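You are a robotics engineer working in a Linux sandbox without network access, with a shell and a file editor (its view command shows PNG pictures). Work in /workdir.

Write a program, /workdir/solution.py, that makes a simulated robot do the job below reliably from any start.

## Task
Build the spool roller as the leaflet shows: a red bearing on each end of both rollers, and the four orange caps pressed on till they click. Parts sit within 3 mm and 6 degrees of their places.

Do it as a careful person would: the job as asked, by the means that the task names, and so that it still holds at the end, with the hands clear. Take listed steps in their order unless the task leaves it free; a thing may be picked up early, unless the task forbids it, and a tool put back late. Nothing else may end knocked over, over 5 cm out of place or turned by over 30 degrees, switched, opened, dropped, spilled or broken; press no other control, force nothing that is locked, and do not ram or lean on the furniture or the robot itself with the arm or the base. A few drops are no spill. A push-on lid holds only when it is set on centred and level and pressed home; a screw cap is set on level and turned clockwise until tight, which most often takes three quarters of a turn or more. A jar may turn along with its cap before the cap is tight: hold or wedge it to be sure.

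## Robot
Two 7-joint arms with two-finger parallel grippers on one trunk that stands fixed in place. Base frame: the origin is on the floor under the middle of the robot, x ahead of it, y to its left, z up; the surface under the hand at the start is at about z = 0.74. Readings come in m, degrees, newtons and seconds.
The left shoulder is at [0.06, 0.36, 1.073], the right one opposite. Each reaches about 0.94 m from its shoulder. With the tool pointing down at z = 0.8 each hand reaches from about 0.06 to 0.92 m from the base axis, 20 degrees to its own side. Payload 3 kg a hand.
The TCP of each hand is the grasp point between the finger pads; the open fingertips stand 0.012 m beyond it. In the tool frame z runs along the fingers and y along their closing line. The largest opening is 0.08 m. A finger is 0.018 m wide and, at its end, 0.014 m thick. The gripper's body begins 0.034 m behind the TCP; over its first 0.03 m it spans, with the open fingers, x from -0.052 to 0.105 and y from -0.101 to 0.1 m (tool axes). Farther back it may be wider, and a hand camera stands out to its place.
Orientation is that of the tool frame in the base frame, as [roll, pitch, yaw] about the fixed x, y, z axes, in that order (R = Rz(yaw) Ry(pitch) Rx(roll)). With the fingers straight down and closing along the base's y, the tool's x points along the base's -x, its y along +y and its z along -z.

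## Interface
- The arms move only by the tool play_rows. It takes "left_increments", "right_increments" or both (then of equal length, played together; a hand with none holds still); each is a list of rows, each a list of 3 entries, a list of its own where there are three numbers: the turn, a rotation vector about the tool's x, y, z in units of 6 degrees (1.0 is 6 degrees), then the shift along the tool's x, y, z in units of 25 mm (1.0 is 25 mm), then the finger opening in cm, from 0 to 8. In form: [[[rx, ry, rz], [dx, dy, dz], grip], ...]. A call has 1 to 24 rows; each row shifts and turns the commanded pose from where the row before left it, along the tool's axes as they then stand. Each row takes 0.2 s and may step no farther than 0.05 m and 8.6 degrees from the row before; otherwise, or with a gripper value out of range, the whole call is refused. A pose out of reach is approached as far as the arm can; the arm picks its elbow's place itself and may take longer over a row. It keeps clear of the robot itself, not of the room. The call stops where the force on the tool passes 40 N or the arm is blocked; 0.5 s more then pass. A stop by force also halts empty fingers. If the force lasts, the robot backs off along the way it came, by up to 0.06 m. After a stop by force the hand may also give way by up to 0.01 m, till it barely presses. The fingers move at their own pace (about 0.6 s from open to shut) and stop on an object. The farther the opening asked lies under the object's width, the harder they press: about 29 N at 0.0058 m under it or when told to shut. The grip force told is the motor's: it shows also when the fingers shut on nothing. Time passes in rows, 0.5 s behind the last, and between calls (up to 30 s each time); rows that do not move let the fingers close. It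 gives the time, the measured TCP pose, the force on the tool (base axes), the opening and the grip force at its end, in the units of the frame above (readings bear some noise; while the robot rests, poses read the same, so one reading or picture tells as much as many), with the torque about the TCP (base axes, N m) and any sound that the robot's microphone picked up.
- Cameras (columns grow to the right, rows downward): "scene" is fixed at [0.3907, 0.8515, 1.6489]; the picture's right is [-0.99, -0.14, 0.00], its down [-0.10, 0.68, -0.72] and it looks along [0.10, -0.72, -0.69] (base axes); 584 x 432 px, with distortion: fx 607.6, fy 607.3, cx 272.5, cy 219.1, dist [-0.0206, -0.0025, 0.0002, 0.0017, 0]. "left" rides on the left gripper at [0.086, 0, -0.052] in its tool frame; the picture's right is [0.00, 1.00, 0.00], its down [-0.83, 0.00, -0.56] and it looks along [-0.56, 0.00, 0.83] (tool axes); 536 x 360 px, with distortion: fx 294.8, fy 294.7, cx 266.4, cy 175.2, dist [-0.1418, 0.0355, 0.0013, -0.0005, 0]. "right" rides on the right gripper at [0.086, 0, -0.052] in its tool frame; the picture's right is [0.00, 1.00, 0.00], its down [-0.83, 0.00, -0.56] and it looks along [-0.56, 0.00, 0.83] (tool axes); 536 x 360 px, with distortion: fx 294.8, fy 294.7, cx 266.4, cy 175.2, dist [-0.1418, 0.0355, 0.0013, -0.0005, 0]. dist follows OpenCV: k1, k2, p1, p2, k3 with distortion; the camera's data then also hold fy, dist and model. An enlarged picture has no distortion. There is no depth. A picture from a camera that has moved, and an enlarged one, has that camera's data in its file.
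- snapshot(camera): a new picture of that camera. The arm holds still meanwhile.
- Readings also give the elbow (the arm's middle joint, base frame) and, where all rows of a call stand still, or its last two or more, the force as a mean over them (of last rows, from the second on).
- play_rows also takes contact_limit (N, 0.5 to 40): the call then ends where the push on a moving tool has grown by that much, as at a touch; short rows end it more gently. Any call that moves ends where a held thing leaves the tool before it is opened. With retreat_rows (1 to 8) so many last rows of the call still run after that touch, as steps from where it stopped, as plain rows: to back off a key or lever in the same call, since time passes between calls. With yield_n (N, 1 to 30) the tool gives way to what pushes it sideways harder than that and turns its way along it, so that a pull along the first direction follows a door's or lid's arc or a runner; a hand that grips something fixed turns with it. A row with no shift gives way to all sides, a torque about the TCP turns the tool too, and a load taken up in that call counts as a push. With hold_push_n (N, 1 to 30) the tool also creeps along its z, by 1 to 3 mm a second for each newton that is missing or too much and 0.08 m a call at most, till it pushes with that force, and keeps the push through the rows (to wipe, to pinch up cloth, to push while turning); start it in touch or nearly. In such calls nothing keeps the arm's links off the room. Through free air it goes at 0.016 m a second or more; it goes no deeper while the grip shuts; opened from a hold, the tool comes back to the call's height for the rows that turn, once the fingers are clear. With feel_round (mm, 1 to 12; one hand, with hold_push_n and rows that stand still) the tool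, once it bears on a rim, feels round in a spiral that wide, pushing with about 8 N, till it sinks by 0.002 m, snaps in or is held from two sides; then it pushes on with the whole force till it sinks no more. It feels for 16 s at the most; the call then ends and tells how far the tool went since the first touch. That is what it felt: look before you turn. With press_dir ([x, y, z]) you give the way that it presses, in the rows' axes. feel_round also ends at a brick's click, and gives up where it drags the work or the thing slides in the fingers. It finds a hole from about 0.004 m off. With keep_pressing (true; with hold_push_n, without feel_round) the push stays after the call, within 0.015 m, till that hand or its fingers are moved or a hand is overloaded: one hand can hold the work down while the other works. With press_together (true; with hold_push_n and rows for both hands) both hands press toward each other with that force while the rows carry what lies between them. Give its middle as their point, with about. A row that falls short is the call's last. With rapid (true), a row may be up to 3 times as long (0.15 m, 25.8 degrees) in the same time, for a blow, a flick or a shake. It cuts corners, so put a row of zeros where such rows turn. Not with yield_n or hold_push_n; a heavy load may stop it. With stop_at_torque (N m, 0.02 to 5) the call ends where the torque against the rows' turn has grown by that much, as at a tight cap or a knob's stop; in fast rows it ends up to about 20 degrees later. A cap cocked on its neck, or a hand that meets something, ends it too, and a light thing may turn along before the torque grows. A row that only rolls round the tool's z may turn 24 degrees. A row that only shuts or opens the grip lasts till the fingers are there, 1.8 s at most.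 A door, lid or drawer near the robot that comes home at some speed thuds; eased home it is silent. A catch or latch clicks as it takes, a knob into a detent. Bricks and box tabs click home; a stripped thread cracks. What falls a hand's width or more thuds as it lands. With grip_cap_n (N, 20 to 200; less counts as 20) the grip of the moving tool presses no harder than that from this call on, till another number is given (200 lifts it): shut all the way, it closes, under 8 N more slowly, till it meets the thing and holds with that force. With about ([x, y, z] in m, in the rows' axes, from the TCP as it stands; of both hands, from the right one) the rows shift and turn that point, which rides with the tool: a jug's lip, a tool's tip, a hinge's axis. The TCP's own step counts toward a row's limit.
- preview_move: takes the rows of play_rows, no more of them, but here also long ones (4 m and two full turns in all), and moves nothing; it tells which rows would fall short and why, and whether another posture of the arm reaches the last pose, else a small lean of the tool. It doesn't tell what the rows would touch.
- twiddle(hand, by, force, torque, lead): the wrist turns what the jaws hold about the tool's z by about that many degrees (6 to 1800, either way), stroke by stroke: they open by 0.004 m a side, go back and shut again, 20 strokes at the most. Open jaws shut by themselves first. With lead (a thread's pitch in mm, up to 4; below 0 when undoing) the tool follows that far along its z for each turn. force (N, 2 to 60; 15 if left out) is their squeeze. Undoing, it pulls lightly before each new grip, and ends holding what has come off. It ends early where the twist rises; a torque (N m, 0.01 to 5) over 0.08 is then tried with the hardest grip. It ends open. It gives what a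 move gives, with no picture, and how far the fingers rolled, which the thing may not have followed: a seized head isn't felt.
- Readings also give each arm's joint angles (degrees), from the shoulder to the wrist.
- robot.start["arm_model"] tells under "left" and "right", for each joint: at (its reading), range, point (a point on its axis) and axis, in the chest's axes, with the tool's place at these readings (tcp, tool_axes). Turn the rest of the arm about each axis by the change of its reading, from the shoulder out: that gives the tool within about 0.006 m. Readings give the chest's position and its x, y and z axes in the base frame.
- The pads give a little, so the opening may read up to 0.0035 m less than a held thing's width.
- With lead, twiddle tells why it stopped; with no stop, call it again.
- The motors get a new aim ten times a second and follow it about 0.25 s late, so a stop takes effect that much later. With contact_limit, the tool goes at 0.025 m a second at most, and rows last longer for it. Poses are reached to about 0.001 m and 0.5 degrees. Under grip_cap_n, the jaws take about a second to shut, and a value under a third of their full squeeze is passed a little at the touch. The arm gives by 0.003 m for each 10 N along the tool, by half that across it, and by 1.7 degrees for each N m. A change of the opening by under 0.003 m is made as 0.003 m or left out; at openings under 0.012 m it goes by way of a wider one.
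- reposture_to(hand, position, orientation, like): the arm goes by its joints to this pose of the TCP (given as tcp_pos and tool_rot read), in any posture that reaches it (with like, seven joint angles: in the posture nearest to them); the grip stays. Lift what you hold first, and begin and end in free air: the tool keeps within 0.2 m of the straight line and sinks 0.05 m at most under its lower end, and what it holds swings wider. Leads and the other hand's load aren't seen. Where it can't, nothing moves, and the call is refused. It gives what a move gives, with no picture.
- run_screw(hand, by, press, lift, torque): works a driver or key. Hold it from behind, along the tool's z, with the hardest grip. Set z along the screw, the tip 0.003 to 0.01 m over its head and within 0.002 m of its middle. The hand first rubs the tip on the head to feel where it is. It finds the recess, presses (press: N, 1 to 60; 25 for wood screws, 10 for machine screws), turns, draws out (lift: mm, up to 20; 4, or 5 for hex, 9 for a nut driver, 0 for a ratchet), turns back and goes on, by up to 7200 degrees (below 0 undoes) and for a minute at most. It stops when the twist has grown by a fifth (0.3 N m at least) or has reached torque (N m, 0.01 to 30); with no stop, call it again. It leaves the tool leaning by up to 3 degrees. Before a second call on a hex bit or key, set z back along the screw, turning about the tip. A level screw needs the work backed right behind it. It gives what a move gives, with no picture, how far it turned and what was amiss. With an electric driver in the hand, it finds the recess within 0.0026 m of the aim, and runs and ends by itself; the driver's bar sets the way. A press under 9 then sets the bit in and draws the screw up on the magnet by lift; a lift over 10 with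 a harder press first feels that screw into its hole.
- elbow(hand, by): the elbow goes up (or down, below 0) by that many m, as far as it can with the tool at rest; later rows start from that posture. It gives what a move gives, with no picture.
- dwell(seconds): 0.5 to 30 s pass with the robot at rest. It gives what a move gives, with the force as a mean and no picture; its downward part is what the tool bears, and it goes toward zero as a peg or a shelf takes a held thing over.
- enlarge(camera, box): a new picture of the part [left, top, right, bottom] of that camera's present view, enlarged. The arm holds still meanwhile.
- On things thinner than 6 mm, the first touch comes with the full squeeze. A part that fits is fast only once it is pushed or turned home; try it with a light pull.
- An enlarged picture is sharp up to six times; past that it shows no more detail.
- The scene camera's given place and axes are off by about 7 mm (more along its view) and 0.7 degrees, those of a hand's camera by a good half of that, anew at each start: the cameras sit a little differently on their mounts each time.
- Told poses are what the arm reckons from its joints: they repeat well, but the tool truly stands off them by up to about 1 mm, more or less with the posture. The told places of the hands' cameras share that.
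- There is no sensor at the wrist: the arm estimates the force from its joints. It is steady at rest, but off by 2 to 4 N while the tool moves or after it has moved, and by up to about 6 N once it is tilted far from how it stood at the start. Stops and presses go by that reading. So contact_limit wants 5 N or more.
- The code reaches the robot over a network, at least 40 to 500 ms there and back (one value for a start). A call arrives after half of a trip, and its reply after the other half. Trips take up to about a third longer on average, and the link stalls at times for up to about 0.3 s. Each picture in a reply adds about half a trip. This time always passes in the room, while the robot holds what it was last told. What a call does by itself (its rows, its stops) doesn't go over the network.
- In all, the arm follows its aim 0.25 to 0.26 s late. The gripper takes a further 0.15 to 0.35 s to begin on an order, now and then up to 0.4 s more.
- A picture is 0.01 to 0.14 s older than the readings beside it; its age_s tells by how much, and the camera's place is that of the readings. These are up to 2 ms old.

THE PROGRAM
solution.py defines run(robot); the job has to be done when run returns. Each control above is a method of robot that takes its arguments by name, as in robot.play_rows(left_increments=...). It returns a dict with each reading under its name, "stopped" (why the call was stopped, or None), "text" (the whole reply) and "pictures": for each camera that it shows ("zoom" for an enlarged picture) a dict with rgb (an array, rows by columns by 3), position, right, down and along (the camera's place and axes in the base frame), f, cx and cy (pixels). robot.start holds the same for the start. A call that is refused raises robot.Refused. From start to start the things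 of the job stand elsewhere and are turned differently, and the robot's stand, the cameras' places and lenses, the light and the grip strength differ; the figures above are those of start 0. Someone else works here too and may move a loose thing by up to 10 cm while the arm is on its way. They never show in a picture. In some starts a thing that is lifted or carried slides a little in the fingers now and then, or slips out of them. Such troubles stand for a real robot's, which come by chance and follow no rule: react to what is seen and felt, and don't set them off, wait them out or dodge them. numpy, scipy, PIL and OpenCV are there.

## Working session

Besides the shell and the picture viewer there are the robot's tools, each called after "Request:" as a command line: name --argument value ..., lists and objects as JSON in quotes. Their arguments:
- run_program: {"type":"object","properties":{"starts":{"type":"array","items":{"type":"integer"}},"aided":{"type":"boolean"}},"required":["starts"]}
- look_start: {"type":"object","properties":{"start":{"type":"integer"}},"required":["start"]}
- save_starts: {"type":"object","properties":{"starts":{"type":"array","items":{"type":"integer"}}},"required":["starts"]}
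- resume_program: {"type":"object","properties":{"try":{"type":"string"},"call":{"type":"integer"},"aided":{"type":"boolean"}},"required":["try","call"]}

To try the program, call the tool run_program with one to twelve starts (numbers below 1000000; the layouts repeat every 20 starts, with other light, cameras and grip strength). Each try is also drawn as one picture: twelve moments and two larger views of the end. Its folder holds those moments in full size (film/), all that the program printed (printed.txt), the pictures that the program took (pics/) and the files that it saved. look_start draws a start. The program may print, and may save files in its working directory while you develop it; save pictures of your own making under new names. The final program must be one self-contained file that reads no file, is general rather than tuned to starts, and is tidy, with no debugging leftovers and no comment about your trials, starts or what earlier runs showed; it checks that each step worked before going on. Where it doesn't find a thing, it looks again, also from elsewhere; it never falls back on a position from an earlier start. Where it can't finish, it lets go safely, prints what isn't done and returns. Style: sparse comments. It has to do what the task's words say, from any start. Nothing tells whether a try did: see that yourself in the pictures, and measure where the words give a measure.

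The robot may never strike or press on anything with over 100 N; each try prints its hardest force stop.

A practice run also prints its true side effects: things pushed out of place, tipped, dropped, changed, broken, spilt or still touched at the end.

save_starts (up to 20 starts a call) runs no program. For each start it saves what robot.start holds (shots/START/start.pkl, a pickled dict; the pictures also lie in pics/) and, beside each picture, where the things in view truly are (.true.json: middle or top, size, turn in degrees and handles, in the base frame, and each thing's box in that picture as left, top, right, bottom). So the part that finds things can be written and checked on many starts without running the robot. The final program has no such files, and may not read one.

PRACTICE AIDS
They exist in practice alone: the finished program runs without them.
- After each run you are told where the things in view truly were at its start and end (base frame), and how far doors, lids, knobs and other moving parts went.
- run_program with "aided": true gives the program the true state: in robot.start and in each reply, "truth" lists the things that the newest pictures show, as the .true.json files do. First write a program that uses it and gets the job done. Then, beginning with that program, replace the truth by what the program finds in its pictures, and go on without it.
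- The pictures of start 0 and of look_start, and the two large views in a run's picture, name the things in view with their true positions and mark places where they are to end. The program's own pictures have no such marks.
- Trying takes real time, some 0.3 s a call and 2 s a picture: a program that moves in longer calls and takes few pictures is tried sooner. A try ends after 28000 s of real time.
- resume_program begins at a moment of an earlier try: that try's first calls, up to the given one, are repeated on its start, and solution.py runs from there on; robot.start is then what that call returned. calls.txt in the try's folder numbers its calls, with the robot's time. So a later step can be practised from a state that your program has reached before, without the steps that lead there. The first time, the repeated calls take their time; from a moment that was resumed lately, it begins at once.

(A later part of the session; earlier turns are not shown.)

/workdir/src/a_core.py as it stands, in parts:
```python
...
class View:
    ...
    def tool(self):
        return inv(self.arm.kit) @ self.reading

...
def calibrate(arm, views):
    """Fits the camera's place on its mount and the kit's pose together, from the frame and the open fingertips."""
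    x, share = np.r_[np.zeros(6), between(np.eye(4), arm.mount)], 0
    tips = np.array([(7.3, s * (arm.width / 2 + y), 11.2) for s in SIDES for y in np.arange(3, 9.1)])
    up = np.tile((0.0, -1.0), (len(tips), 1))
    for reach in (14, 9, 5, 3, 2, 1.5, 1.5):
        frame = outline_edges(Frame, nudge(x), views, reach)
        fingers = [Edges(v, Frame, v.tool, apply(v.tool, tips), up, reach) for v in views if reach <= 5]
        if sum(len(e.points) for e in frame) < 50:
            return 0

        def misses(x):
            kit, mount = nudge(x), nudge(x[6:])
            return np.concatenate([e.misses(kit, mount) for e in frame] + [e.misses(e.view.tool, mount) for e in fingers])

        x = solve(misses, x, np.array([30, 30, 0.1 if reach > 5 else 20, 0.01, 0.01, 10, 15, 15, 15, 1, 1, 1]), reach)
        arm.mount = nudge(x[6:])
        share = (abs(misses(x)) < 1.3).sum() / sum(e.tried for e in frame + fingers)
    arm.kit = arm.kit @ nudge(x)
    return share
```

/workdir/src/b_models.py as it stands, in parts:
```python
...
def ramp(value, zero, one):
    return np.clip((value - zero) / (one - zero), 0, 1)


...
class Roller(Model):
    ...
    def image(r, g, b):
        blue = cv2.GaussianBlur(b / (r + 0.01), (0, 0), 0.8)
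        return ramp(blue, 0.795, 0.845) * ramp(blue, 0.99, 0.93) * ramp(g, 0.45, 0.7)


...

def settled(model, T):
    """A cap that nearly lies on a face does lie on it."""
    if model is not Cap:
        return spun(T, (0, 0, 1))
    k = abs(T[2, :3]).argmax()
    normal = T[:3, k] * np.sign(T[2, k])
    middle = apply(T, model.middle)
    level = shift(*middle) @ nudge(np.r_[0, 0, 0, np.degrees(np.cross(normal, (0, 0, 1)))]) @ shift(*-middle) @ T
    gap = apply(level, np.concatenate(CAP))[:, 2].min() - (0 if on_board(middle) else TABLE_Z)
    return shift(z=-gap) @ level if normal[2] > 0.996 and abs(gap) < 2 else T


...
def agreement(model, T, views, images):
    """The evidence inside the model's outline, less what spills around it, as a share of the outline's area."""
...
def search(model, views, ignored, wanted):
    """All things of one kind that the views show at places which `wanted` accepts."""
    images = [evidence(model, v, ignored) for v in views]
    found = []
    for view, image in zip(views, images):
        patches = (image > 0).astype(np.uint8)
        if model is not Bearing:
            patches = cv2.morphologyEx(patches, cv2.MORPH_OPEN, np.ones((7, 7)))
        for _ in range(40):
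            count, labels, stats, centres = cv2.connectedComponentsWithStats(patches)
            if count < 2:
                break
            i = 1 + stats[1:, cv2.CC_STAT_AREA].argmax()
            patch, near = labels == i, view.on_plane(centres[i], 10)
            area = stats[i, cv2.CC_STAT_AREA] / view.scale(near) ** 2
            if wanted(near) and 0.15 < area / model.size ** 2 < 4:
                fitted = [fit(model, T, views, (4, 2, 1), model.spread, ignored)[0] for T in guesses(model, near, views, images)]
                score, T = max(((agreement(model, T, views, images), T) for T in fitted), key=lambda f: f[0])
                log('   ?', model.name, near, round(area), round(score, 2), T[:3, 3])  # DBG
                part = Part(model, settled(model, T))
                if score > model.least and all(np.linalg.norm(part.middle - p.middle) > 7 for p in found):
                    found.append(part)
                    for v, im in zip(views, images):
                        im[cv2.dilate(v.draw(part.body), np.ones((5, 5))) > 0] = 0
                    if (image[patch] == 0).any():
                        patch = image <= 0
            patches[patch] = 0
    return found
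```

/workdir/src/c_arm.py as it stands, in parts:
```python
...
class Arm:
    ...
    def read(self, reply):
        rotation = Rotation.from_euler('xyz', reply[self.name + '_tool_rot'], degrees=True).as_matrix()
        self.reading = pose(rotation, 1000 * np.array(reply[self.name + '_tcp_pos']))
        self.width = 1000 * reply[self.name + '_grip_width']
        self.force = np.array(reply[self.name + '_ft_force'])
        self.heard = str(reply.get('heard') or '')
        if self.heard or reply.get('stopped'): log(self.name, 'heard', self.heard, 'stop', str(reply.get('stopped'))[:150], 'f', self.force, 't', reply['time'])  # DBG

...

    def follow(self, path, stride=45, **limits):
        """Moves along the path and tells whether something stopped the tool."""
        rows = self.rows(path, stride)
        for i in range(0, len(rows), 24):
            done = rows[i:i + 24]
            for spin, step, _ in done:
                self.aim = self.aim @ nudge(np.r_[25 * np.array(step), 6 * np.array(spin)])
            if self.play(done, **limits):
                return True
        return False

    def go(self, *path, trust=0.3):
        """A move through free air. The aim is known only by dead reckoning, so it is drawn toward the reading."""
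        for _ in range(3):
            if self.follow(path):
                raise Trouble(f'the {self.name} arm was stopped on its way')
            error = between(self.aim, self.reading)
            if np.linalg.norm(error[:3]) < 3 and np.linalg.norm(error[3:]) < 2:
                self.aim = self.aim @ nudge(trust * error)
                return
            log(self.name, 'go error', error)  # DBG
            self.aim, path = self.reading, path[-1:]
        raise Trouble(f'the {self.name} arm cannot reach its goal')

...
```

```bash
cd /workdir && cat src/d_job.py
```

```text
# ---------------------------------------------------------------- grasps, in the part's axes

FLIPS = (np.eye(4), turn('z', 180))
ACROSS = turn('z', 90) @ DOWN
CAP_GRASP = shift(z=19.5) @ ACROSS


class Grasp:
    def __init__(self, tool, width, opening, cost):
        self.tool, self.width, self.opening, self.cost = tool, width, opening, cost


def roller_grasps():
    for flip, spin, along, pitch in itertools.product(FLIPS, range(-36, 37, 6), (0, -8, 8), (0, 12)):
        tool = flip @ shift(y=along) @ turn('y', spin) @ ACROSS @ turn('y', pitch) @ shift(z=-4)
        yield Grasp(tool, 20, 32, abs(spin) / 12 + abs(along) / 4 + pitch / 6)


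def bearing_grasps():
    for flip, spin, along, depth, opening in itertools.product(FLIPS, range(-20, 21, 5), (4, 7, 0), (8, 5), (38, 33)):
        tool = flip @ turn('y', spin) @ ACROSS @ shift(x=along, z=-depth)
        yield Grasp(tool, 26, opening, abs(spin) / 10 + abs(along - 4) / 4 + (8 - depth) / 6 + (38 - opening) / 5)


def cap_grasps():
    """From the top to place it, by the feet to pass it on, or in any way to lay it down elsewhere."""
    for flip, opening in itertools.product(FLIPS, (59, 55)):
        narrow = (59 - opening) / 4
        yield Grasp(flip @ CAP_GRASP, 48, opening, narrow)
        for depth, lean in itertools.product((7.7, 10), (0, -12)):
            tool = flip @ shift(z=-4 + lean / 10) @ turn('x', 90) @ ACROSS @ turn('y', lean) @ shift(z=-depth)
            yield Grasp(tool, 48, opening, 1 + narrow + (depth - 7.7) / 2 - lean / 6)
    lines = [((0, 0, 6.4), np.eye(4), 48), ((0, 0, 13), turn('z', 90), 12.6)]
    lines += [((16 * s, 0, 6.4), turn(axis, 90), width) for s in SIDES for axis, width in (('y', 24.8), ('z', 12.6))]
    for (centre, axes, width), angle, flip, depth, offset in itertools.product(
            lines, range(0, 360, 15), FLIPS, (2, 5, 8), (0, -5, 5)):
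        tool = shift(*centre) @ axes @ turn('x', angle) @ flip @ ACROSS @ shift(x=offset, z=-depth)
        yield Grasp(tool, width, width + 10, 9 + depth / 8 + abs(offset) / 5)


GRASPS = {Roller: list(roller_grasps()), Bearing: list(bearing_grasps()), Cap: list(cap_grasps())}


def lean_of(T):
    return np.degrees(np.arccos(np.clip(-T[2, 2], -1, 1)))


def tightness(terrain, tool, opening):
    """A cost for the lack of room around the open gripper and its way in; None where it does not fit."""
    points = gripper_points(opening)
    points = apply(tool, np.concatenate([points, points - (0, 0, 12)]))
    if terrain.clearance(points, 1) < 1:
        return None
    return sum(cost for margin, cost in ((2, 6), (4, 1.5)) if terrain.clearance(points, margin) < 1)


# ---------------------------------------------------------------- the job

class Slot(Part):
    def __init__(self, model, x, y):
        super().__init__(model, shift(x * AXLE_X, y * SEAT_Y, AXLE_Z))
        self.x, self.y, self.filled = x, y, False


class Job:
    def __init__(self, robot):
        self.arms = {1: Arm(robot, 'left', 1), -1: Arm(robot, 'right', -1)}
        self.slots = [Slot(Roller, x, 0) for x in SIDES] + [Slot(m, x, y) for m in (Bearing, Cap) for x, y in CORNERS]
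        self.loose, self.stale, self.parked = [], set(SIDES), set()
        self.located = False

    def built(self):
        return [s for slot in self.slots if slot.filled for s in slot.body]

    def terrain(self, without=None):
        return Terrain(self.built() + [s for part in self.loose if part is not without for s in part.body])

    def park(self, arm):
        if arm not in self.parked:
            home = inv(arm.kit) @ shift(400, 560 * arm.side, 1020) @ turn('z', -45 * arm.side) @ DOWN
            arm.travel(home, self.terrain() if self.located else None)
            self.parked.add(arm)

    def use(self, arm):
        self.park(self.arms[-arm.side])
        self.parked.discard(arm)

    def visit(self, arm, target, reach, heading, pitch):
        self.use(arm)
        arm.travel(viewpoint(target, reach, heading, pitch), self.terrain() if self.located else None)

    # ------------------------------------------------------------ looking

    def locate(self):
        for side, x, y in ((1, 500, 0), (-1, 500, -120), (1, 500, 200), (-1, 620, 0), (1, 400, 0)):
            arm = self.arms[side]
            for each in self.arms.values():
                each.kit = np.eye(4)
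            self.located = False
            self.visit(arm, (x, y, TABLE_HEIGHT), 430, 0, 20)
            view = arm.look()
            score, kit = spot_frame(view)
            log('frame', score, kit[:3, 3]); keep('spot', view)  # DBG
            if score < 0.45:
                continue
            for each in self.arms.values():
                each.kit = kit
            self.located = True
            if self.calibrate(arm) and self.calibrate(self.arms[-side]):
                return
        raise Trouble('the frame was not found')

    def calibrate(self, arm):
        views = []
        for heading, pitch in ((0, 5), (-90 * arm.side, 5)):
            self.visit(arm, (0, 0, 0), 220, heading, pitch)
            views.append(arm.look())
        views += self.survey_views(arm, 0)
        share = calibrate(arm, views)
        log(arm.name, 'cal', share, between(np.eye(4), arm.mount), arm.kit[:3, 3])  # DBG
        if share < 0.6:
            return False
        arm.gains = board_gains(views[-1])
        for view in views:
            view.images.clear()
        self.take_stock(arm, views[2:])
        return True

    def survey_views(self, arm, attempt):
        s = arm.side
        stations = [(((-20, 215 * s, 0), 290, -90 * s, 0), ((-20, 170 * s, 0), 330, 0, 22)),
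                    (((-30, 90 * s, 0), 270, -130 * s, 0), ((-30, 110 * s, 0), 280, -40 * s, 0)),
                    (((-30, 330 * s, 0), 330, -60 * s, 5), ((-30, 300 * s, 0), 330, 30 * s, 0))][attempt]
        views = []
        for station in stations:
            self.visit(arm, *station)
            views.append(arm.look_sharp())
        return views

    def take_stock(self, arm, views, afresh=True):
        def wanted(p):
            return -200 < p[0] < 140 and -15 < p[1] * arm.side < 520

        keep('survey', *views)  # DBG
        if afresh:
            self.loose = [p for p in self.loose if p.middle[1] * arm.side < 0]
        for model, lookalikes in ((Roller, [LABEL]), (Bearing, []), (Cap, STOPS)):
            if any(slot.model is model and not slot.filled for slot in self.slots):
                for part in search(model, views, lookalikes + self.built(), wanted):
                    self.loose = [p for p in self.loose if p.model is not model or np.linalg.norm(p.middle - part.middle) > 12]
                    self.loose.append(part)
                    log(arm.name, 'sees', model.name, part.middle, 'tilt', np.degrees(np.arccos(abs(part.place[2, 1]))).round(), off_truth(arm, part))  # DBG
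        self.stale.discard(arm.side)

    def find(self, model):
        for side in list(self.stale):
            self.take_stock(self.arms[side], self.survey_views(self.arms[side], 0))
        for attempt, side in itertools.product(range(3), SIDES):
            if any(p.model is model for p in self.loose):
                break
            self.take_stock(self.arms[side], self.survey_views(self.arms[side], attempt), attempt == 0)
        parts = [p for p in self.loose if p.model is model]
        if not parts:
            raise Trouble(f'no {model.name} was found')
        return parts

    def recheck(self, arm, part):
        """A last look from right above the part, since it may have been moved."""
        model = part.model
        view = arm.look(part.middle, 3 * model.size + 40)
        hidden = STOPS + [s for p in self.loose if p is not part and p.model is model for s in p.body]
        T, share = fit(model, part.place, [view], (6, 3, 1.5, 1), (4, 4, 0.4, 2, 2, 8), hidden)
        score = agreement(model, T, [view], [evidence(model, view, hidden)])
        log(arm.name, 'recheck', between(part.place, T), round(share, 2), round(score, 2)); keep('recheck', view, model=model, T=T)  # DBG
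        if share < 0.4 or score < model.least:
            self.stale.add(arm.side)
            raise Trouble(f'a {model.name} is no longer where it was')
        part.place = settled(model, T)
        log('   truth', off_truth(arm, part))  # DBG

    def gauge_load(self, arm):
        """Measures how the part sits in the fingers, as it may have slid."""
        model, tool = arm.load.model, arm.tool
        expected = tool @ arm.load.place
        view = arm.look(apply(expected, model.middle), {Roller: 200, Bearing: 60, Cap: 85}[model])
        spread, hidden = (5, 0.5, 5, 1, 12, 1), STOPS if model is Cap else []
        T, share = fit(model, expected, [view], (3, 1.5, 0.8), spread, hidden, tool)
        if share < 0.7:
            pivot = pose(tool[:3, :3], apply(expected, model.middle))
            starts = [pivot @ nudge([x, 0, z, 0, pitch, 0]) @ inv(pivot) @ expected
                      for x, z, pitch in itertools.product((-6, 0, 6), (-3, 3, 9), (-15, 0, 15))]
            fits = [fit(model, start, [view], (4, 2, 0.8), spread, hidden, tool) for start in starts]
            T, share = max([(T, share + 0.1)] + fits, key=lambda f: f[1])
        log(arm.name, 'in hand', between(pose(tool[:3, :3], expected[:3, 3]), pose(T[:3, :3] @ expected[:3, :3].T @ tool[:3, :3], T[:3, 3])), round(share, 2)); keep('hand', view, model=model, T=T)  # DBG
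        if share < 0.4:
            raise Trouble(f'the {model.name} in the {arm.name} hand cannot be made out')
        arm.load.place = inv(tool) @ T
        if model is not Cap:
            arm.load.place = spun(arm.load.place, (0, 0, -1))

    def gauge_frame(self, arm):
        """The frame's pose as this camera sees it from here, for the frame has play and the arm its errors."""
        view = arm.look()
        hidden = self.built() + [s for p in self.loose for s in p.body] + (moved(arm.tool, arm.load.body) if arm.load else [])
        frame, share = fit(Frame, np.eye(4), [view], (4, 2, 1, 0.8), (2, 2, 0.4, 0.01, 0.01, 1), hidden)
        log(arm.name, 'frame', between(np.eye(4), frame)[[0, 1, 2, 5]], round(share, 2)); keep('frame', view, model=Frame, T=frame)  # DBG
        if share < 0.4:
            raise Trouble('the frame cannot be made out')
        return frame

    def offset(self, arm, slot, frame):
        """How far the part at a slot is from its seat, or None if there is none."""
        model, seat = slot.model, frame @ slot.place
        view = arm.look(seat[:3, 3], 3 * model.size + 40)
        hidden = STOPS + [s for other in self.slots if other.filled and other.model is model and other is not slot for s in other.body]
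        spread = {Roller: (2, 3, 1, 1, 0.01, 1), Bearing: (0.3, 8, 0.2, 1, 0.01, 1), Cap: (1, 0.5, 3, 2, 3, 2)}[model]
        T, share = fit(model, seat, [view], (6, 3, 1.5, 1), spread, hidden)
        log(arm.name, 'offset', model.name, between(seat, T), round(share, 2)); keep('offset', view, model=model, T=T)  # DBG
        return between(seat, T) if share > 0.35 else None

    # ------------------------------------------------------------ picking up

    def plan(self, parts):
        """The cheapest grasp of any of the parts that has room and that an arm can reach."""
        options = []
        for part in parts:
            terrain = self.terrain(without=part)
            for grasp in GRASPS[part.model]:
                tool = part.place @ grasp.tool
                tight = tightness(terrain, tool, grasp.opening) if tool[2, 2] < -0.7 else None
                for arm in self.arms.values() if tight is not None else ():
                    twist, across = abs(arm.twist(tool)[0]), max(0, -tool[1, 3] * arm.side)
                    cost = (grasp.cost + tight + lean_of(tool) / 15 + (twist / 100) ** 2 + across / 30 + 4 * part.misses
                            + 0.5 * (arm in self.parked))
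                    if twist < 170:
                        options.append((cost, arm, part, grasp))
        terrain, refused = self.terrain(), []
        for cost, arm, part, grasp in sorted(options, key=lambda o: o[0]):
            tool = part.place @ grasp.tool
            if len(refused) > 25 or any(a is arm and distance(T, tool) < 25 and np.linalg.norm(between(T, tool)[3:]) < 14 for a, T in refused):
                continue
            if arm.reaches(arm.route(tool @ shift(z=-45), terrain) + [tool]):
                log('plan', arm.name, part.model.name, part.middle, 'cost', round(cost, 1), grasp.cost, 'lean', round(lean_of(tool)), 'twist', round(arm.twist(tool)[0]))  # DBG
                return cost, arm, part, grasp
            refused.append((arm, tool))
        return None

    def pick(self, arm, part, grasp):
        self.use(arm)
        arm.opening = grasp.opening
        arm.travel(part.place @ grasp.tool @ shift(z=-45), self.terrain())
        self.recheck(arm, part)
        tool = part.place @ grasp.tool
        if self.terrain(without=part).clearance(apply(tool, gripper_points(grasp.opening)), 0) < 0:
            part.misses += 0.5
            return False
        part.misses += 1
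        arm.go(tool @ shift(z=-28), trust=1)
        short = arm.touch(tool, 8)
        log(arm.name, 'at grasp', between(tool, arm.tool))  # DBG
        if short > 2.5:
            arm.go(tool @ shift(z=-30))
            raise Trouble(f'something is in the way of the fingers at a {part.model.name}')
        arm.grip(part.model, part.place, grasp.width)
        self.loose.remove(part)
        arm.go(raised(tool, 20))
        return True

    def fetch(self, model):
        """Picks up a part of this kind, after moving aside any cap that is in the way. Gives the arm that holds it."""
        for _ in range(6):
            parts = self.find(model)
            plan = self.plan(parts)
            if plan is None or (model is not Cap and plan[0] > 8):
                caps = [c for c in self.loose if c.model is Cap
                        and any(0 < np.linalg.norm(c.middle - p.middle) < p.model.size + 42 for p in parts)]
                plan = self.plan(caps) or plan
            if plan is None:
                raise Trouble(f'no {model.name} can be grasped')
            _, arm, part, grasp = plan
            if self.pick(arm, part, grasp):
                if part.model is model:
                    return arm
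                self.lay_down(arm)
        raise Trouble(f'no {model.name} could be picked up')

    def lay_down(self, arm):
        """Puts the load on a free part of the board; a cap goes on its side, or nearly so."""
        load, terrain = arm.load, self.terrain()
        corners = np.concatenate(load.model.body)
        faces = [(np.eye(4), 0)] if load.model is not Cap else [
            (turn('x', 90 * s + lean) @ turn('z', roll), abs(lean) / 10 + abs(roll) / 10)
            for s in SIDES for lean in (0, -20, 20, -38, 38) for roll in (0, -20, 20, -35, 35)]
        options = []
        for x, y, yaw, (face, cost) in itertools.product((-85, -50, 45), (130, 190, 250), range(0, 360, 45), faces):
            place = shift(x, y * arm.side) @ turn('z', yaw) @ face @ shift(*-np.array(load.model.middle))
            place = raised(place, 0.5 - apply(place, corners)[:, 2].min())
            tool = place @ inv(load.place)
            if tool[2, 2] < -0.6 and terrain.clearance(apply(tool, gripper_points(arm.width + 12)), 3) > 0.3:
                room = sum(terrain.clearance(apply(place, corners), margin) < 0 for margin in (8, 16, 25))
                if room < 3:
                    feet = apply(pose(place[:3, :3]), (0, 0, -1))[1] * arm.side
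                    options.append((cost + 3 * room + lean_of(tool) / 20 + (arm.twist(tool)[0] / 90) ** 2 - feet
                                    + distance(tool, arm.tool) / 150, place, tool))
        for _, place, tool in sorted(options, key=lambda o: o[0])[:15]:
            path = arm.route(raised(tool, 12), terrain)
            if arm.reaches(path + [tool]):
                log(arm.name, 'lay down', place[:3, 3], 'lean', lean_of(tool))  # DBG
                arm.go(*path)
                arm.touch(raised(tool, -1), 6)
                break
        else:
            arm.touch(raised(arm.tool, -arm.tool[2, 3]), 6)
        self.stale.add(arm.side)
        arm.jaws(min(80, arm.width + 12))
        arm.go(raised(arm.tool, 35))

    # ------------------------------------------------------------ passing a cap

    def pass_over(self, giver):
        """Turns a cap that was lying on its side upright by passing it to the other hand, which it gives."""
        taker, terrain = self.arms[-giver.side], self.terrain()
        for x, y in ((-70, 190), (-40, 190), (-70, 0), (0, 190), (-10, 0)):
            cap = shift(x, y * giver.side, 60) @ turn('x', 45 * giver.side)
            offer = min((cap @ flip @ inv(giver.load.place) for flip in FLIPS), key=lean_of)
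            take = max((cap @ flip @ CAP_GRASP for flip in FLIPS), key=lambda T: T[1, 0] * taker.side)
            points = np.concatenate([apply(offer, giver.points), apply(take, gripper_points(60))])
            offer, take = (raised(T, 14 - terrain.clearance(points, 10)) for T in (offer, take))
            if giver.reaches(giver.route(offer, terrain)) and taker.reaches(taker.route(take @ shift(z=-45), terrain) + [take]):
                break
        else:
            raise Trouble('there is no place to pass a cap')
        giver.travel(offer, terrain)
        self.parked.discard(taker)
        taker.opening = 60
        away = shift(y=70 * taker.side) @ take @ shift(z=-45)
        taker.go(*taker.route(away, terrain), take @ shift(z=-35))
        self.gauge_load(giver)
        cap = giver.tool @ giver.load.place
        takes = [min((cap @ flip @ CAP_GRASP @ shift(z=-back) for flip in FLIPS), key=lambda T: abs(between(T, take)[5]))
                 for back in (0, 1, 2, 3, 4)]
        takes = [T for T in takes if min(grippers_apart(giver.tool, giver.width, T, w) for w in (48, 60)) > 0.8]
        if not takes:
            taker.go(away)
            raise Trouble('the cap leaves no room for the other hand')
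        taker.go(takes[0] @ shift(z=-18), trust=1)
        if taker.touch(takes[0], 8) > 2.5:
            taker.go(takes[0] @ shift(z=-35), away)
            raise Trouble('the hands met before the cap was reached')
        taker.grip(Cap, cap, 48)
        giver.jaws(62)
        back = giver.tool @ shift(z=-35)
        giver.go(back, shift(y=60 * giver.side, z=20) @ back)
        self.park(giver)
        return taker

    # ------------------------------------------------------------ putting in

    def line_up(self, arm, slot, outward=0):
        """Hovers over a slot and gives the tool's pose that would put the load there, and the frame's pose."""
        def goal(frame):
            seat = frame @ shift(y=outward * slot.y) @ slot.place
            return min((seat @ flip @ inv(arm.load.place) for flip in FLIPS), key=lambda T: abs(arm.twist(T)[0]))

        arm.travel(raised(goal(np.eye(4)), 45), self.terrain())
        frame = self.gauge_frame(arm)
        self.gauge_load(arm)
        if lean_of(goal(frame)) > 30:
            raise Trouble(f'the {slot.model.name} has turned in the fingers')
        return goal(frame), frame

    def put_roller(self, arm, slot):
        for along in (0, 1.2, -1.2, 2.4, -2.4):
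            goal, frame = self.line_up(arm, slot)
            goal = shift(y=along) @ goal
            arm.home_in(raised(goal, 23))
            short = arm.touch(raised(goal, -2), 6) - 2
            log(arm.name, 'roller short', short, between(goal, arm.tool))  # DBG
            if short < 2.5:
                break
            arm.go(raised(goal, 30))
        else:
            raise Trouble('the roller does not go into its notches')
        arm.jaws(32)
        arm.go(raised(goal, 50))
        error = self.offset(arm, slot, frame)
        if error is None or abs(error[:3]).max() > 3.5:
            raise Trouble('the roller is not in its notches')

    def put_bearing(self, arm, slot):
        goal, frame = self.line_up(arm, slot, 15.5)
        arm.home_in(raised(goal, 20))
        short = arm.touch(raised(goal, 0.2), 6)
        log(arm.name, 'bearing short', short, between(goal, arm.tool))  # DBG
        if short > 2.5:
            arm.go(raised(goal, 30))
            raise Trouble('the bearing does not go into its trough')
        short = arm.touch(shift(y=-7 * slot.y, z=0.2) @ goal, 8, 3)
        log(arm.name, 'slide short', short)  # DBG
        arm.jaws(38)
        if arm.side != slot.y:
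            arm.go(raised(arm.tool, 35))
        self.push_bearing(slot, frame)

    def push_bearing(self, slot, frame):
        """Pushes on the bearing's outer face with the sides of both fingers, the shaft between them."""
        arm = self.arms[slot.y]
        self.use(arm)

        def at(y, z=35.5):
            return frame @ shift(slot.x * AXLE_X, slot.y * y, z) @ turn('z', -90 * slot.y) @ DOWN

        for _ in range(3):
            if distance(arm.tool, at(65)) > 20:
                arm.travel(at(81, 60), self.terrain())
            arm.go(at(81))
            arm.jaws(13)
            short = arm.touch(at(55), 10, 4)
            log(arm.name, 'push', short, arm.tool[:3, 3], arm.force)  # DBG
            arm.go(at(70), at(70, 80))
            error = self.offset(arm, slot, frame)
            if error is None:
                break
            if error[1] * slot.y < 1.2:
                return
        raise Trouble('the bearing is not home')

    def put_cap(self, arm, slot):
        for x, y in ((0, 0), (0, 0), (0, 1), (0, -1), (1, 0), (-1, 0), (0, 2), (0, -2)):
            goal, frame = self.line_up(arm, slot)
            goal = shift(x, y) @ goal
            arm.home_in(raised(goal, 10))
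            short = arm.touch(raised(goal, -1), 7, 3) - 1
            log(arm.name, 'cap short', short, between(goal, arm.tool), arm.force)  # DBG
            if short < 3:
                break
            arm.go(raised(goal, 25))
        else:
            raise Trouble('the cap does not go onto its pins')
        arm.jaws(60)
        self.press_cap(arm, slot, frame)

    def press_cap(self, arm, slot, frame):
        top = min((frame @ slot.place @ shift(z=CAP_TOP + 12) @ flip @ ACROSS for flip in FLIPS), key=lambda T: abs(arm.twist(T)[0]))
        arm.go(raised(arm.tool, 20), raised(top, 7))
        arm.jaws(20)
        for force in (33, 38):
            short = arm.touch(raised(top, -20), force, 3)
            clicked = 'snap' in arm.heard or 'click' in arm.heard
            log(arm.name, 'press', short, arm.force, clicked)  # DBG
            arm.go(raised(top, 7))
            if clicked:
                break
        arm.go(raised(top, 45))
        error = self.offset(arm, slot, frame)
        if error is None or error[2] > (2.5 if clicked else 0.6):
            raise Trouble('the cap has not clicked home')

    # ------------------------------------------------------------ the whole

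    def fill_next(self):
        model = next(slot.model for slot in self.slots if not slot.filled)
        arm = self.fetch(model)
        if model is Cap:
            cap = arm.load.place
            if abs(cap[1, 0]) > 0.98 and cap[0, 2] < -0.95 and cap[0, 3] < 0:
                arm = self.pass_over(arm)
            elif abs(cap[1, 0]) < 0.98 or cap[2, 2] > -0.95 or cap[2, 3] < 17:
                return self.lay_down(arm)
        slot = max((s for s in self.slots if s.model is model and not s.filled), key=lambda s: s.y * arm.side)
        {Roller: self.put_roller, Bearing: self.put_bearing, Cap: self.put_cap}[model](arm, slot)
        slot.filled = True
        log('=== filled', model.name, slot.x, slot.y)  # DBG

    def recover(self):
        for arm in self.arms.values():
            if arm.load:
                self.use(arm)
                self.lay_down(arm)
        for arm in self.arms.values():
            if arm.tool[2, 3] < 70:
                arm.go(raised(arm.tool, 70 - arm.tool[2, 3]))
        self.stale = set(SIDES)

    def build(self):
        self.locate()
        for _ in range(30):
            if all(slot.filled for slot in self.slots):
                return
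            try:
                self.fill_next()
            except Trouble as trouble:
                print(f'Starting a step over: {trouble}.')
                troubles()  # DBG
                self.recover()


def run(robot):
    job = Job(robot)
    try:
        job.build()
    except Trouble as trouble:
        print(f'Giving up: {trouble}.')
    for arm in job.arms.values():
        job.park(arm)
    missing = [slot.model.name for slot in job.slots if not slot.filled]
    print('Not done: ' + ', '.join(missing) if missing else 'The spool roller is built.')
```

```bash
cd /workdir && cat dev/dbg.py dev/build.sh dev/off.py dev/show.py dev/mont.py
```

```text
# ---- debugging
import pickle
np.set_printoptions(precision=2, suppress=True, linewidth=170)
_n = [0, 0]; _truth = []; _log = []
def log(*a):
    _log.append(' '.join(str(round(float(x), 2)) if isinstance(x, (float, np.floating)) else str(x) for x in a))
    open('log.txt', 'a').write(_log[-1] + '\n')
def troubles():
    import traceback; log('TROUBLE', traceback.format_exc().splitlines()[-1]); _n[1] += 1
    if _n[1] > MAXT: raise Trouble('too many')
def note_truth(r):
    t = r.get('truth') or []
    _truth[:] = [q for q in _truth if all(np.linalg.norm(np.subtract(q['centre'], u['centre'])) > 0.01 for u in t)][-30:] + list(t)
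def off_truth(arm, part):
    key = {'cap': 'orange', 'bearing': 'red', 'roller': 'white'}[part.model.name]
    c = [apply(arm.kit, part.middle) - 1000 * np.array(q['centre']) for q in _truth if key in q['name']]
    return min(c, key=np.linalg.norm).round(1) if c else ''
def keep(tag, *views, model=None, T=None):
    _n[0] += 1
    out = [dict(rgb=cv2.imencode('.png', v.rgb.astype(np.uint8))[1], f=v.f, centre=v.centre, reading=v.reading, width=v.width, kit=v.arm.kit, mount=v.arm.mount, gains=v.arm.gains, side=v.arm.side) for v in views]
    pickle.dump((out, model and model.__name__, T), open(f'v{_n[0]:03d}_{tag}.pkl', 'wb'))
MAXT = 3
#!/bin/bash
cd /workdir
if [ "$1" = final ]; then for f in src/*.py; do cat $f; echo; done | grep -v '# DBG' | python3 -c "import sys,re; print(re.sub(r'\n{4,}','\n\n\n',sys.stdin.read()).rstrip())" > solution.py
else (for f in src/*.py; do cat $f; echo; done; cat dev/dbg.py; echo "MAXT = ${1:-3}"; [ -n "$2" ] && cat $2) > solution.py; fi
python3 -c "import time;t=time.time();exec(open('solution.py').read());print('ok',round(time.time()-t,1))"; wc -l solution.py
import sys, pickle, json, glob, os, time
import numpy as np, cv2
np.set_printoptions(precision=2, suppress=True, linewidth=170)
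for _f in sorted(glob.glob('/workdir/src/*.py')): exec(compile(open(_f).read(), _f, 'exec'))
log=keep=lambda *a,**k:None
class FakeArm:
    def __init__(s): s.mount = np.eye(4); s.tool = np.eye(4); s.width = 80; s.gains = np.ones(3, np.float32) / 150
def loadview(path, arm):
    p = pickle.load(open(path, 'rb'))
    arm.tool = pose(p['tR'], 1000 * p['tp']); arm.width = 1000 * p['w']
    return View(p, arm)
S010 = [0, 1, 2, 3, 6, 7, 9, 12, 14, 16, 18, 19]
def overlay(view, solids, hidden=(), col=(0, 255, 0), img=None, k=1):
    im = view.rgb.astype(np.uint8).copy() if img is None else img
    if img is None and k != 1: im = cv2.resize(im, None, fx=k, fy=k, interpolation=cv2.INTER_CUBIC)
    p, n = contour(view, solids, hidden, 2)
    for u, v in np.round((view.project(p) + .5) * k - .5).astype(int): im[v, u] = col
    return im
def sheet(ims, cols, out='/workdir/pics/m.png'):
    h = max(i.shape[0] for i in ims); w = max(i.shape[1] for i in ims)
    W = np.zeros((h * ((len(ims) + cols - 1) // cols), w * cols, 3), np.uint8)
    for k, i in enumerate(ims): W[k // cols * h:k // cols * h + i.shape[0], k % cols * w:k % cols * w + i.shape[1]] = i if i.ndim == 3 else i[..., None]
    cv2.imwrite(out, W[..., ::-1])
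# show.py cols scale files...   draws saved views with their fitted outline
from off import *
def loadv(path):
    vs, m, T = pickle.load(open(path, 'rb')); out = []; arm = FakeArm()
    for d in vs:
        arm.__dict__.update({k: d[k] for k in ('reading', 'width', 'kit', 'mount', 'gains', 'side')})
        out.append(View(arm, cv2.imdecode(d['rgb'], 1), d['f'], d['centre']))
    return out, m and globals()[m], T
if __name__ == '__main__':
    ims = []; k = float(sys.argv[2])
    for f in sys.argv[3:]:
        vs, M, T = loadv(f)
        for v in vs:
            im = (255 * (v.rgb / 255) ** float(os.environ.get('G', 0.8))).astype(np.uint8)
            if M: overlay(v, moved(T, M.solids(v, T)), moved(T, M.covers), img=im)
            cv2.putText(im, '/'.join(f.split('/')[-2:])[:-4], (3, 12), 0, 0.45, (255, 255, 0))
            ims.append(cv2.resize(im, None, fx=k, fy=k, interpolation=cv2.INTER_AREA))
            if os.environ.get('MASK'): ims.append(cv2.resize((255 * v.image(M or globals()[os.environ['MASK']])).astype(np.uint8), None, fx=k, fy=k, interpolation=cv2.INTER_AREA))
    sheet(ims, int(sys.argv[1]))
import sys, os, numpy as np
from PIL import Image
out, cols, *fs = sys.argv[1:]
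cols=int(cols); g=float(os.environ.get('G',1)); sc=float(os.environ.get('S',1))
ims=[Image.open(f).convert('RGB') for f in fs]
ims=[i.resize((int(i.width*sc),int(i.height*sc)),Image.LANCZOS) if sc!=1 else i for i in ims]
w=max(i.width for i in ims); h=max(i.height for i in ims)
W=Image.new('RGB',(w*cols,h*((len(ims)+cols-1)//cols)))
for k,i in enumerate(ims): W.paste(i,((k%cols)*w,(k//cols)*h))
if g!=1: W=Image.fromarray((255*(np.asarray(W)/255.)**g).astype('uint8'))
W.save(out)
```

View /workdir/start0/pics/000_scene.png

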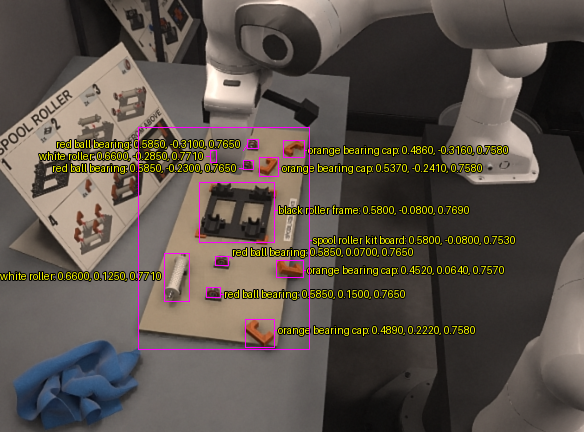

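```bash
cd /workdir && ls runs runs/011_start0 && cat runs/011_start0/log.txt
```

```text
runs:
002_start0
003_start0
004_start0
005_start0
006_start0
007_start0
008_start0
009_start0
010_start0
010_start1
010_start12
010_start14
010_start16
010_start18
010_start19
010_start2
010_start3
010_start6
010_start7
010_start9
011_start0

runs/011_start0:
calls.txt
film
film.png
log.txt
pics
printed.txt
solution.py
v001_spot.pkl
v002_survey.pkl
v003_survey.pkl
v004_recheck.pkl
v005_survey.pkl
v006_survey.pkl
v007_recheck.pkl
frame 0.9 [570. -82. 752.]
left cal 0.97 [ 3.1   0.9  -3.87 -0.5   0.21 -0.31] [579.64 -79.73 750.85]
   ? roller [ 85.09 195.49  10.  ] 1707 0.8 [ 80.31 205.59  18.94]
left sees roller [ 80.31 205.59  18.94] tilt 89.0 [-0.7  1.1 -1.2]
   ? bearing [  5.7  231.01  10.  ] 109 0.84 [  4.75 231.12  12.89]
   ? bearing [  5.87 148.07  10.  ] 132 0.81 [  4.55 151.05  12.9 ]
left sees bearing [  4.75 231.12  12.89] tilt 90.0 [-1.3  1.4 -1.3]
left sees bearing [  4.55 151.05  12.9 ] tilt 90.0 [-1.3  1.3 -1.2]
   ? cap [-89.89 306.6   10.  ] 1025 0.85 [-94.79 297.48   7.19]
   ? cap [-124.77  150.23   10.  ] 917 0.93 [-125.38  138.76    5.3 ]
left sees cap [-91.01 302.64   6.3 ] tilt 0.0 [-1.3  0.6 -0.9]
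left sees cap [-127.81  144.68    5.33] tilt 29.0 [-0.6  0.6 -0.8]
right cal 1.0 [-2.33  2.55 -0.23  0.47 -0.41  0.31] [580.08 -80.11 751.16]
   ? roller [  85.74 -191.47   10.  ] 1575 0.7 [  80.64 -204.33   18.76]
right sees roller [  80.64 -204.33   18.76] tilt 90.0 [-0.   0.3 -1.1]
   ? bearing [   6.36 -147.37   10.  ] 125 0.76 [   5.17 -150.22   12.87]
   ? bearing [   6.36 -229.55   10.  ] 90 0.68 [   5.48 -230.12   12.89]
right sees bearing [   5.17 -150.22   12.87] tilt 90.0 [-0.3 -0.3 -1. ]
right sees bearing [   5.48 -230.12   12.89] tilt 89.0 [-0.3 -0.3 -0.9]
   ? cap [ -91.19 -240.45   10.  ] 1026 0.87 [ -98.33 -232.25    5.31]
   ? cap [ -43.85 -164.72   10.  ] 991 0.85 [ -36.42 -162.75    5.95]
right sees cap [ -93.39 -236.07    6.68] tilt 12.0 [-0.1  0.1 -0.2]
right sees cap [ -42.49 -160.72    6.3 ] tilt 0.0 [ 0.   0.3 -0.5]
plan right roller [  80.64 -204.33   18.76] cost 1.8 1.0 lean 12 twist 15
right recheck [-0.43  0.7  -0.26 -0.23 -0.23 -0.06] 0.62 0.28
TROUBLE <run_path>.Trouble: a roller is no longer where it was
   ? roller [ 86.08 195.    10.  ] 1768 0.77 [ 81.05 205.37  18.56]
left sees roller [ 81.05 205.37  18.56] tilt 89.0 [ 0.1  0.9 -1.6]
   ? bearing [  6.69 228.99  10.  ] 108 0.83 [  6.04 229.1   12.9 ]
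   ? bearing [  6.56 145.96  10.  ] 133 0.83 [  5.7  148.87  12.92]
left sees bearing [  6.04 229.1   12.9 ] tilt 90.0 [-0.  -0.6 -1.3]
left sees bearing [  5.7  148.87  12.92] tilt 90.0 [-0.1 -0.8 -1.2]
   ? cap [-89.27 306.24  10.  ] 1042 0.84 [-93.3  298.18  12.05]
   ? cap [-123.94  147.57   10.  ] 912 0.9 [-124.77  138.72    7.22]
left sees cap [-90.2  302.42   8.4 ] tilt 35.0 [-0.5  0.4  1.2]
left sees cap [-127.22  144.64    7.33] tilt 30.0 [-0.   0.5  1.2]
   ? roller [  84.44 -192.07   10.  ] 1554 0.65 [  80.18 -204.17   18.31]
right sees roller [  80.18 -204.17   18.31] tilt 89.0 [-0.5  0.4 -1.5]
   ? bearing [   5.6  -229.68   10.  ] 92 0.71 [   4.71 -230.18   12.91]
   ? bearing [   5.69 -148.01   10.  ] 123 0.76 [   4.54 -150.85   12.88]
right sees bearing [   4.71 -230.18   12.91] tilt 90.0 [-1.  -0.3 -0.9]
right sees bearing [   4.54 -150.85   12.88] tilt 90.0 [-0.9 -1.  -1. ]
   ? cap [ -91.43 -240.32   10.  ] 1029 0.85 [ -99.03 -232.09    7.12]
   ? cap [ -44.2  -164.83   10.  ] 997 0.84 [ -36.91 -162.95    5.86]
right sees cap [ -93.97 -235.99    6.3 ] tilt 0.0 [-0.7  0.2 -0.5]
right sees cap [ -42.97 -160.93    6.3 ] tilt 0.0 [-0.5  0.1 -0.5]
plan right roller [  80.18 -204.17   18.31] cost 1.8 1.0 lean 12 twist 15
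right recheck [ 0.3   1.36 -0.12  0.51 -0.14  0.12] 0.68 0.39
TROUBLE <run_path>.Trouble: a roller is no longer where it was
```

```bash
cd /workdir && python3 - <<'EOF'
import re
def sub(f, a, b, n=1):
    s = open(f).read(); assert s.count(a) >= 1, (f, a); open(f, 'w').write(s.replace(a, b) if n == 0 else s.replace(a, b, n))
sub('src/a_core.py', "for reach in (14, 9, 5, 3, 2, 1.5, 1.5):", "for reach in (20, 14, 9, 5, 3, 2, 1.5, 1.5):")
sub('src/b_models.py', "ramp(blue, 0.99, 0.93) * ramp(g, 0.45, 0.7)", "ramp(blue, 0.98, 0.92) * ramp(g / np.percentile(g, 85), 0.43, 0.57)")
sub('src/b_models.py', """                score, T = max(((agreement(model, T, views, images), T) for T in fitted), key=lambda f: f[0])
""", """                score, T = max(((agreement(model, T, views, images) + 0.04 * lies_flat(T), T)
                                for T in fitted + [settled(model, T, 20, 4) for T in fitted]), key=lambda f: f[0])
""")
sub('src/b_models.py', "def settled(model, T):", "def lies_flat(T):\n    return abs(T[2, :3]).max() > 0.9999\n\n\ndef settled(model, T, tilt=5, height=2):")
sub('src/b_models.py', "if normal[2] > 0.996 and abs(gap) < 2 else T", "if normal[2] > np.cos(np.radians(tilt)) and abs(gap) < height else T")
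sub('src/c_arm.py', """    def follow(self, path, stride=45, **limits):
        \"\"\"Moves along the path and tells whether something stopped the tool.\"\"\"
        rows = self.rows(path, stride)
""", """    def follow(self, path, stride=45, rest=0, **limits):
        \"\"\"Moves along the path and tells whether something stopped the tool.\"\"\"
        rows = self.rows(path, stride) + [[[0, 0, 0], [0, 0, 0], self.opening / 10]] * rest
""")
sub('src/c_arm.py', "            if self.follow(path):\n", "            if self.follow(path, rest=3):\n")
EOF
dev/build.sh 1
```

```text
ok 0.5
1278 solution.py
```

Request:
run_program --starts '[0]' --aided true

```text
start 0: the program ran to its end; ended at 210 s after 150 calls; force stops 0; side effects: none; picture: runs/012_start0/film.png
truly, at the start (base frame, m): white roller middle [0.66, 0.125, 0.771], turned -178.0 degrees; white roller middle [0.66, -0.285, 0.771], turned -178.0 degrees; red ball bearing middle [0.585, 0.07, 0.765], turned -180.0 degrees; red ball bearing middle [0.585, 0.15, 0.765], turned -180.0 degrees; red ball bearing middle [0.585, -0.23, 0.765], turned -180.0 degrees; red ball bearing middle [0.585, -0.31, 0.765], turned -180.0 degrees; orange bearing cap middle [0.452, 0.064, 0.757], turned -158.0 degrees; orange bearing cap middle [0.489, 0.222, 0.758], turned 58.0 degrees; orange bearing cap middle [0.537, -0.241, 0.758], turned 161.0 degrees; orange bearing cap middle [0.486, -0.316, 0.758], turned -37.0 degrees; black roller frame middle [0.58, -0.08, 0.769], turned -90.0 degrees; spool roller kit board middle [0.58, -0.08, 0.753], turned -90.0 degrees
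truly, at the end (base frame, m): white roller middle [0.538, -0.08, 0.78], turned -180.0 degrees; white roller middle [0.622, -0.08, 0.78], turned -180.0 degrees; red ball bearing middle [0.585, 0.07, 0.765], turned 0.0 degrees; red ball bearing middle [0.585, 0.15, 0.765], turned -180.0 degrees; red ball bearing middle [0.585, -0.23, 0.765], turned 0.0 degrees; red ball bearing middle [0.585, -0.31, 0.765], turned 0.0 degrees; orange bearing cap middle [0.452, 0.064, 0.757], turned -158.0 degrees; orange bearing cap middle [0.489, 0.222, 0.758], turned 59.0 degrees; orange bearing cap middle [0.537, -0.241, 0.758], turned 161.0 degrees; orange bearing cap middle [0.486, -0.316, 0.758], turned -38.0 degrees
solution.py:898: RuntimeWarning: invalid value encountered in arccos
  log(arm.name, 'sees', model.name, part.middle, 'tilt', np.degrees(np.arccos(abs(part.place[2, 1]))).round(), off_truth(arm, part))  # DBG
Starting a step over: the roller does not go into its notches.
Starting a step over: the left hand missed a bearing.
Giving up: too many.
Not done: bearing, bearing, bearing, bearing, cap, cap, cap, cap
```

```bash
cd /workdir && grep -v '^   ?' runs/012_start0/log.txt | grep -v sees; ls runs/012_start0
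```

```text
frame 0.9 [570. -82. 752.]
left cal 0.99 [ 3.15  1.03 -3.18 -0.54  0.14 -0.2 ] [579.75 -80.14 751.28]
right cal 1.0 [-2.56  1.83 -1.19  0.23 -0.38  0.28] [580.01 -79.94 752.04]
plan right roller [  80.15 -204.84   18.74] cost 1.8 1.0 lean 12 twist 15
right recheck [-0.32  0.16 -0.25  0.21  0.93  0.39] 0.68 0.58
   truth [-0.4  0.3 -0.5]
right at grasp [-0.18 -0.06 -0.15  0.   -0.12 -0.27]
right grip roller w 19.1 for 20
right frame [-0.26 -0.11 -0.16 -0.12] 0.99
right in hand [-2.02  0.26  1.66  0.07 -0.77  0.1 ] 0.79
right heard  stop stopped in row 2 (right hand): the force on the tool changed by as much as was asked; the commanded pose now lies on the row's line, as far along as t f [0.  1.4 0.5] t 67.2
right roller short 16.28 [  0.13  -0.07 -16.28  -0.09  -0.34  -0.21]
right frame [-0.21 -0.33 -0.11 -0.1 ] 0.96
right in hand [ 2.62 -0.19 -1.92 -0.14  2.04 -0.04] 0.76
right heard  stop stopped in row 2 (right hand): the force on the tool changed by as much as was asked; the commanded pose now lies on the row's line, as far along as t f [ 1.6  0.7 -0.5] t 76.8
right roller short 16.36 [ -0.91  -0.83 -16.35   0.2    0.     0.28]
right frame [-0.05  0.21 -0.26  0.12] 0.96
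right in hand [-0.22 -0.08 -0.    0.04 -0.58  0.19] 0.72
right heard  stop stopped in row 2 (right hand): the force on the tool changed by as much as was asked; the commanded pose now lies on the row's line, as far along as t f [ 0.2  1.3 -0.9] t 86.2
right roller short 18.02 [ -0.44   0.05 -18.02  -0.01  -0.08   0.09]
right frame [-0.19  0.28 -0.03  0.16] 0.94
right in hand [ 0.33  0.08 -0.26 -0.14  0.99 -0.2 ] 0.77
right heard  stop stopped in row 2 (right hand): the force on the tool changed by as much as was asked; the commanded pose now lies on the row's line, as far along as t f [ 2.1 -0.6  1.3] t 95.7
right roller short 17.33 [ -1.97   0.08 -17.28  -0.12  -0.08  -0.18]
right frame [-0.34 -0.05 -0.11  0.18] 0.94
right in hand [-0.01 -0.06  0.11 -0.02 -0.4  -0.  ] 0.8
right heard  stop stopped in row 2 (right hand): the force on the tool changed by as much as was asked; the commanded pose now lies on the row's line, as far along as t f [-0.1  0.1 -0.4] t 105.5
right roller short 18.09 [ -0.46  -0.13 -18.1    0.09   0.01  -0.16]
TROUBLE <run_path>.Trouble: the roller does not go into its notches
right lay down [ -85.  -130.    14.5] lean 1.41
right heard  stop stopped in row 2 (right hand): the force on the tool changed by as much as was asked; the commanded pose now lies on the row's line, as far along as t f [ 0.9 -0.2  0.2] t 112.0
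plan right roller [ -85.18 -129.3    15.36] cost 0.1 0.0 lean 0 twist -30
right recheck [-0.47  0.81 -0.41  0.52 -0.11  0.06] 0.63 0.52
   truth [-0.6 -0.1  1. ]
right at grasp [-0.26  0.07  0.98  0.    0.08 -0.33]
right grip roller w 19.1 for 20
right frame [-0.03  0.06 -0.26  0.13] 0.96
right in hand [-0.91  0.53  1.9  -0.03 -0.11  0.04] 0.72
right heard  stop stopped in row 3 (right hand): the force on the tool changed by as much as was asked; the commanded pose now lies on the row's line, as far along as t f [-1.1  1.   1.6] t 165.0
right roller short -0.5 [-0.46  0.14  0.49  0.3   0.11 -0.16]
right offset roller [-0.04  0.38 -0.21 -0.24  0.    0.27] 0.85
=== filled roller 1 0
plan left roller [ 79.52 205.09  19.3 ] cost 2.3 1.0 lean 12 twist -14
left recheck [ 0.83 -0.61 -0.17 -0.26  1.69 -0.37] 0.8 0.84
   truth [ 0.1 -0.6 -0.6]
left at grasp [-0.18  0.53 -0.29 -0.   -0.29 -0.02]
left grip roller w 19.1 for 20
left frame [ 0.24  0.43 -0.07  0.19] 0.9
left in hand [ 0.4   0.35  0.31  0.08 -0.19 -0.11] 0.88
left roller short 0.14 [ 0.14  0.33 -0.13 -0.    0.19 -0.19]
left offset roller [-0.01 -0.44 -0.32  0.39 -0.    0.17] 0.85
=== filled roller -1 0
plan left bearing [  5.14 229.87  12.87] cost 0.1 0.0 lean 0 twist -14
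left recheck [ 0.2  -1.04 -1.13 -2.09 -1.68 -0.66] 0.89 0.86
   truth [ 0.1 -1.3 -2. ]
left at grasp [ 0.35  0.35 -0.17 -0.1   0.06 -0.05]
left grip bearing w 29.9 for 26
TROUBLE <run_path>.Trouble: the left hand missed a bearing
calls.txt
film
film.png
log.txt
pics
printed.txt
solution.py
v001_spot.pkl
v002_survey.pkl
v003_survey.pkl
v004_recheck.pkl
v005_frame.pkl
v006_hand.pkl
v007_frame.pkl
v008_hand.pkl
v009_frame.pkl
v010_hand.pkl
v011_frame.pkl
v012_hand.pkl
v013_frame.pkl
v014_hand.pkl
v015_survey.pkl
v016_survey.pkl
v017_recheck.pkl
v018_frame.pkl
v019_hand.pkl
v020_offset.pkl
v021_recheck.pkl
v022_frame.pkl
v023_hand.pkl
v024_offset.pkl
v025_recheck.pkl
```

```bash
cd /workdir && R=runs/012_start0; python3 dev/show.py 3 1 $R/v004* $R/v006* $R/v008* $R/v010* $R/v019* $R/v020* $R/v023* $R/v024* $R/v025*
```

```text
(no output)
```

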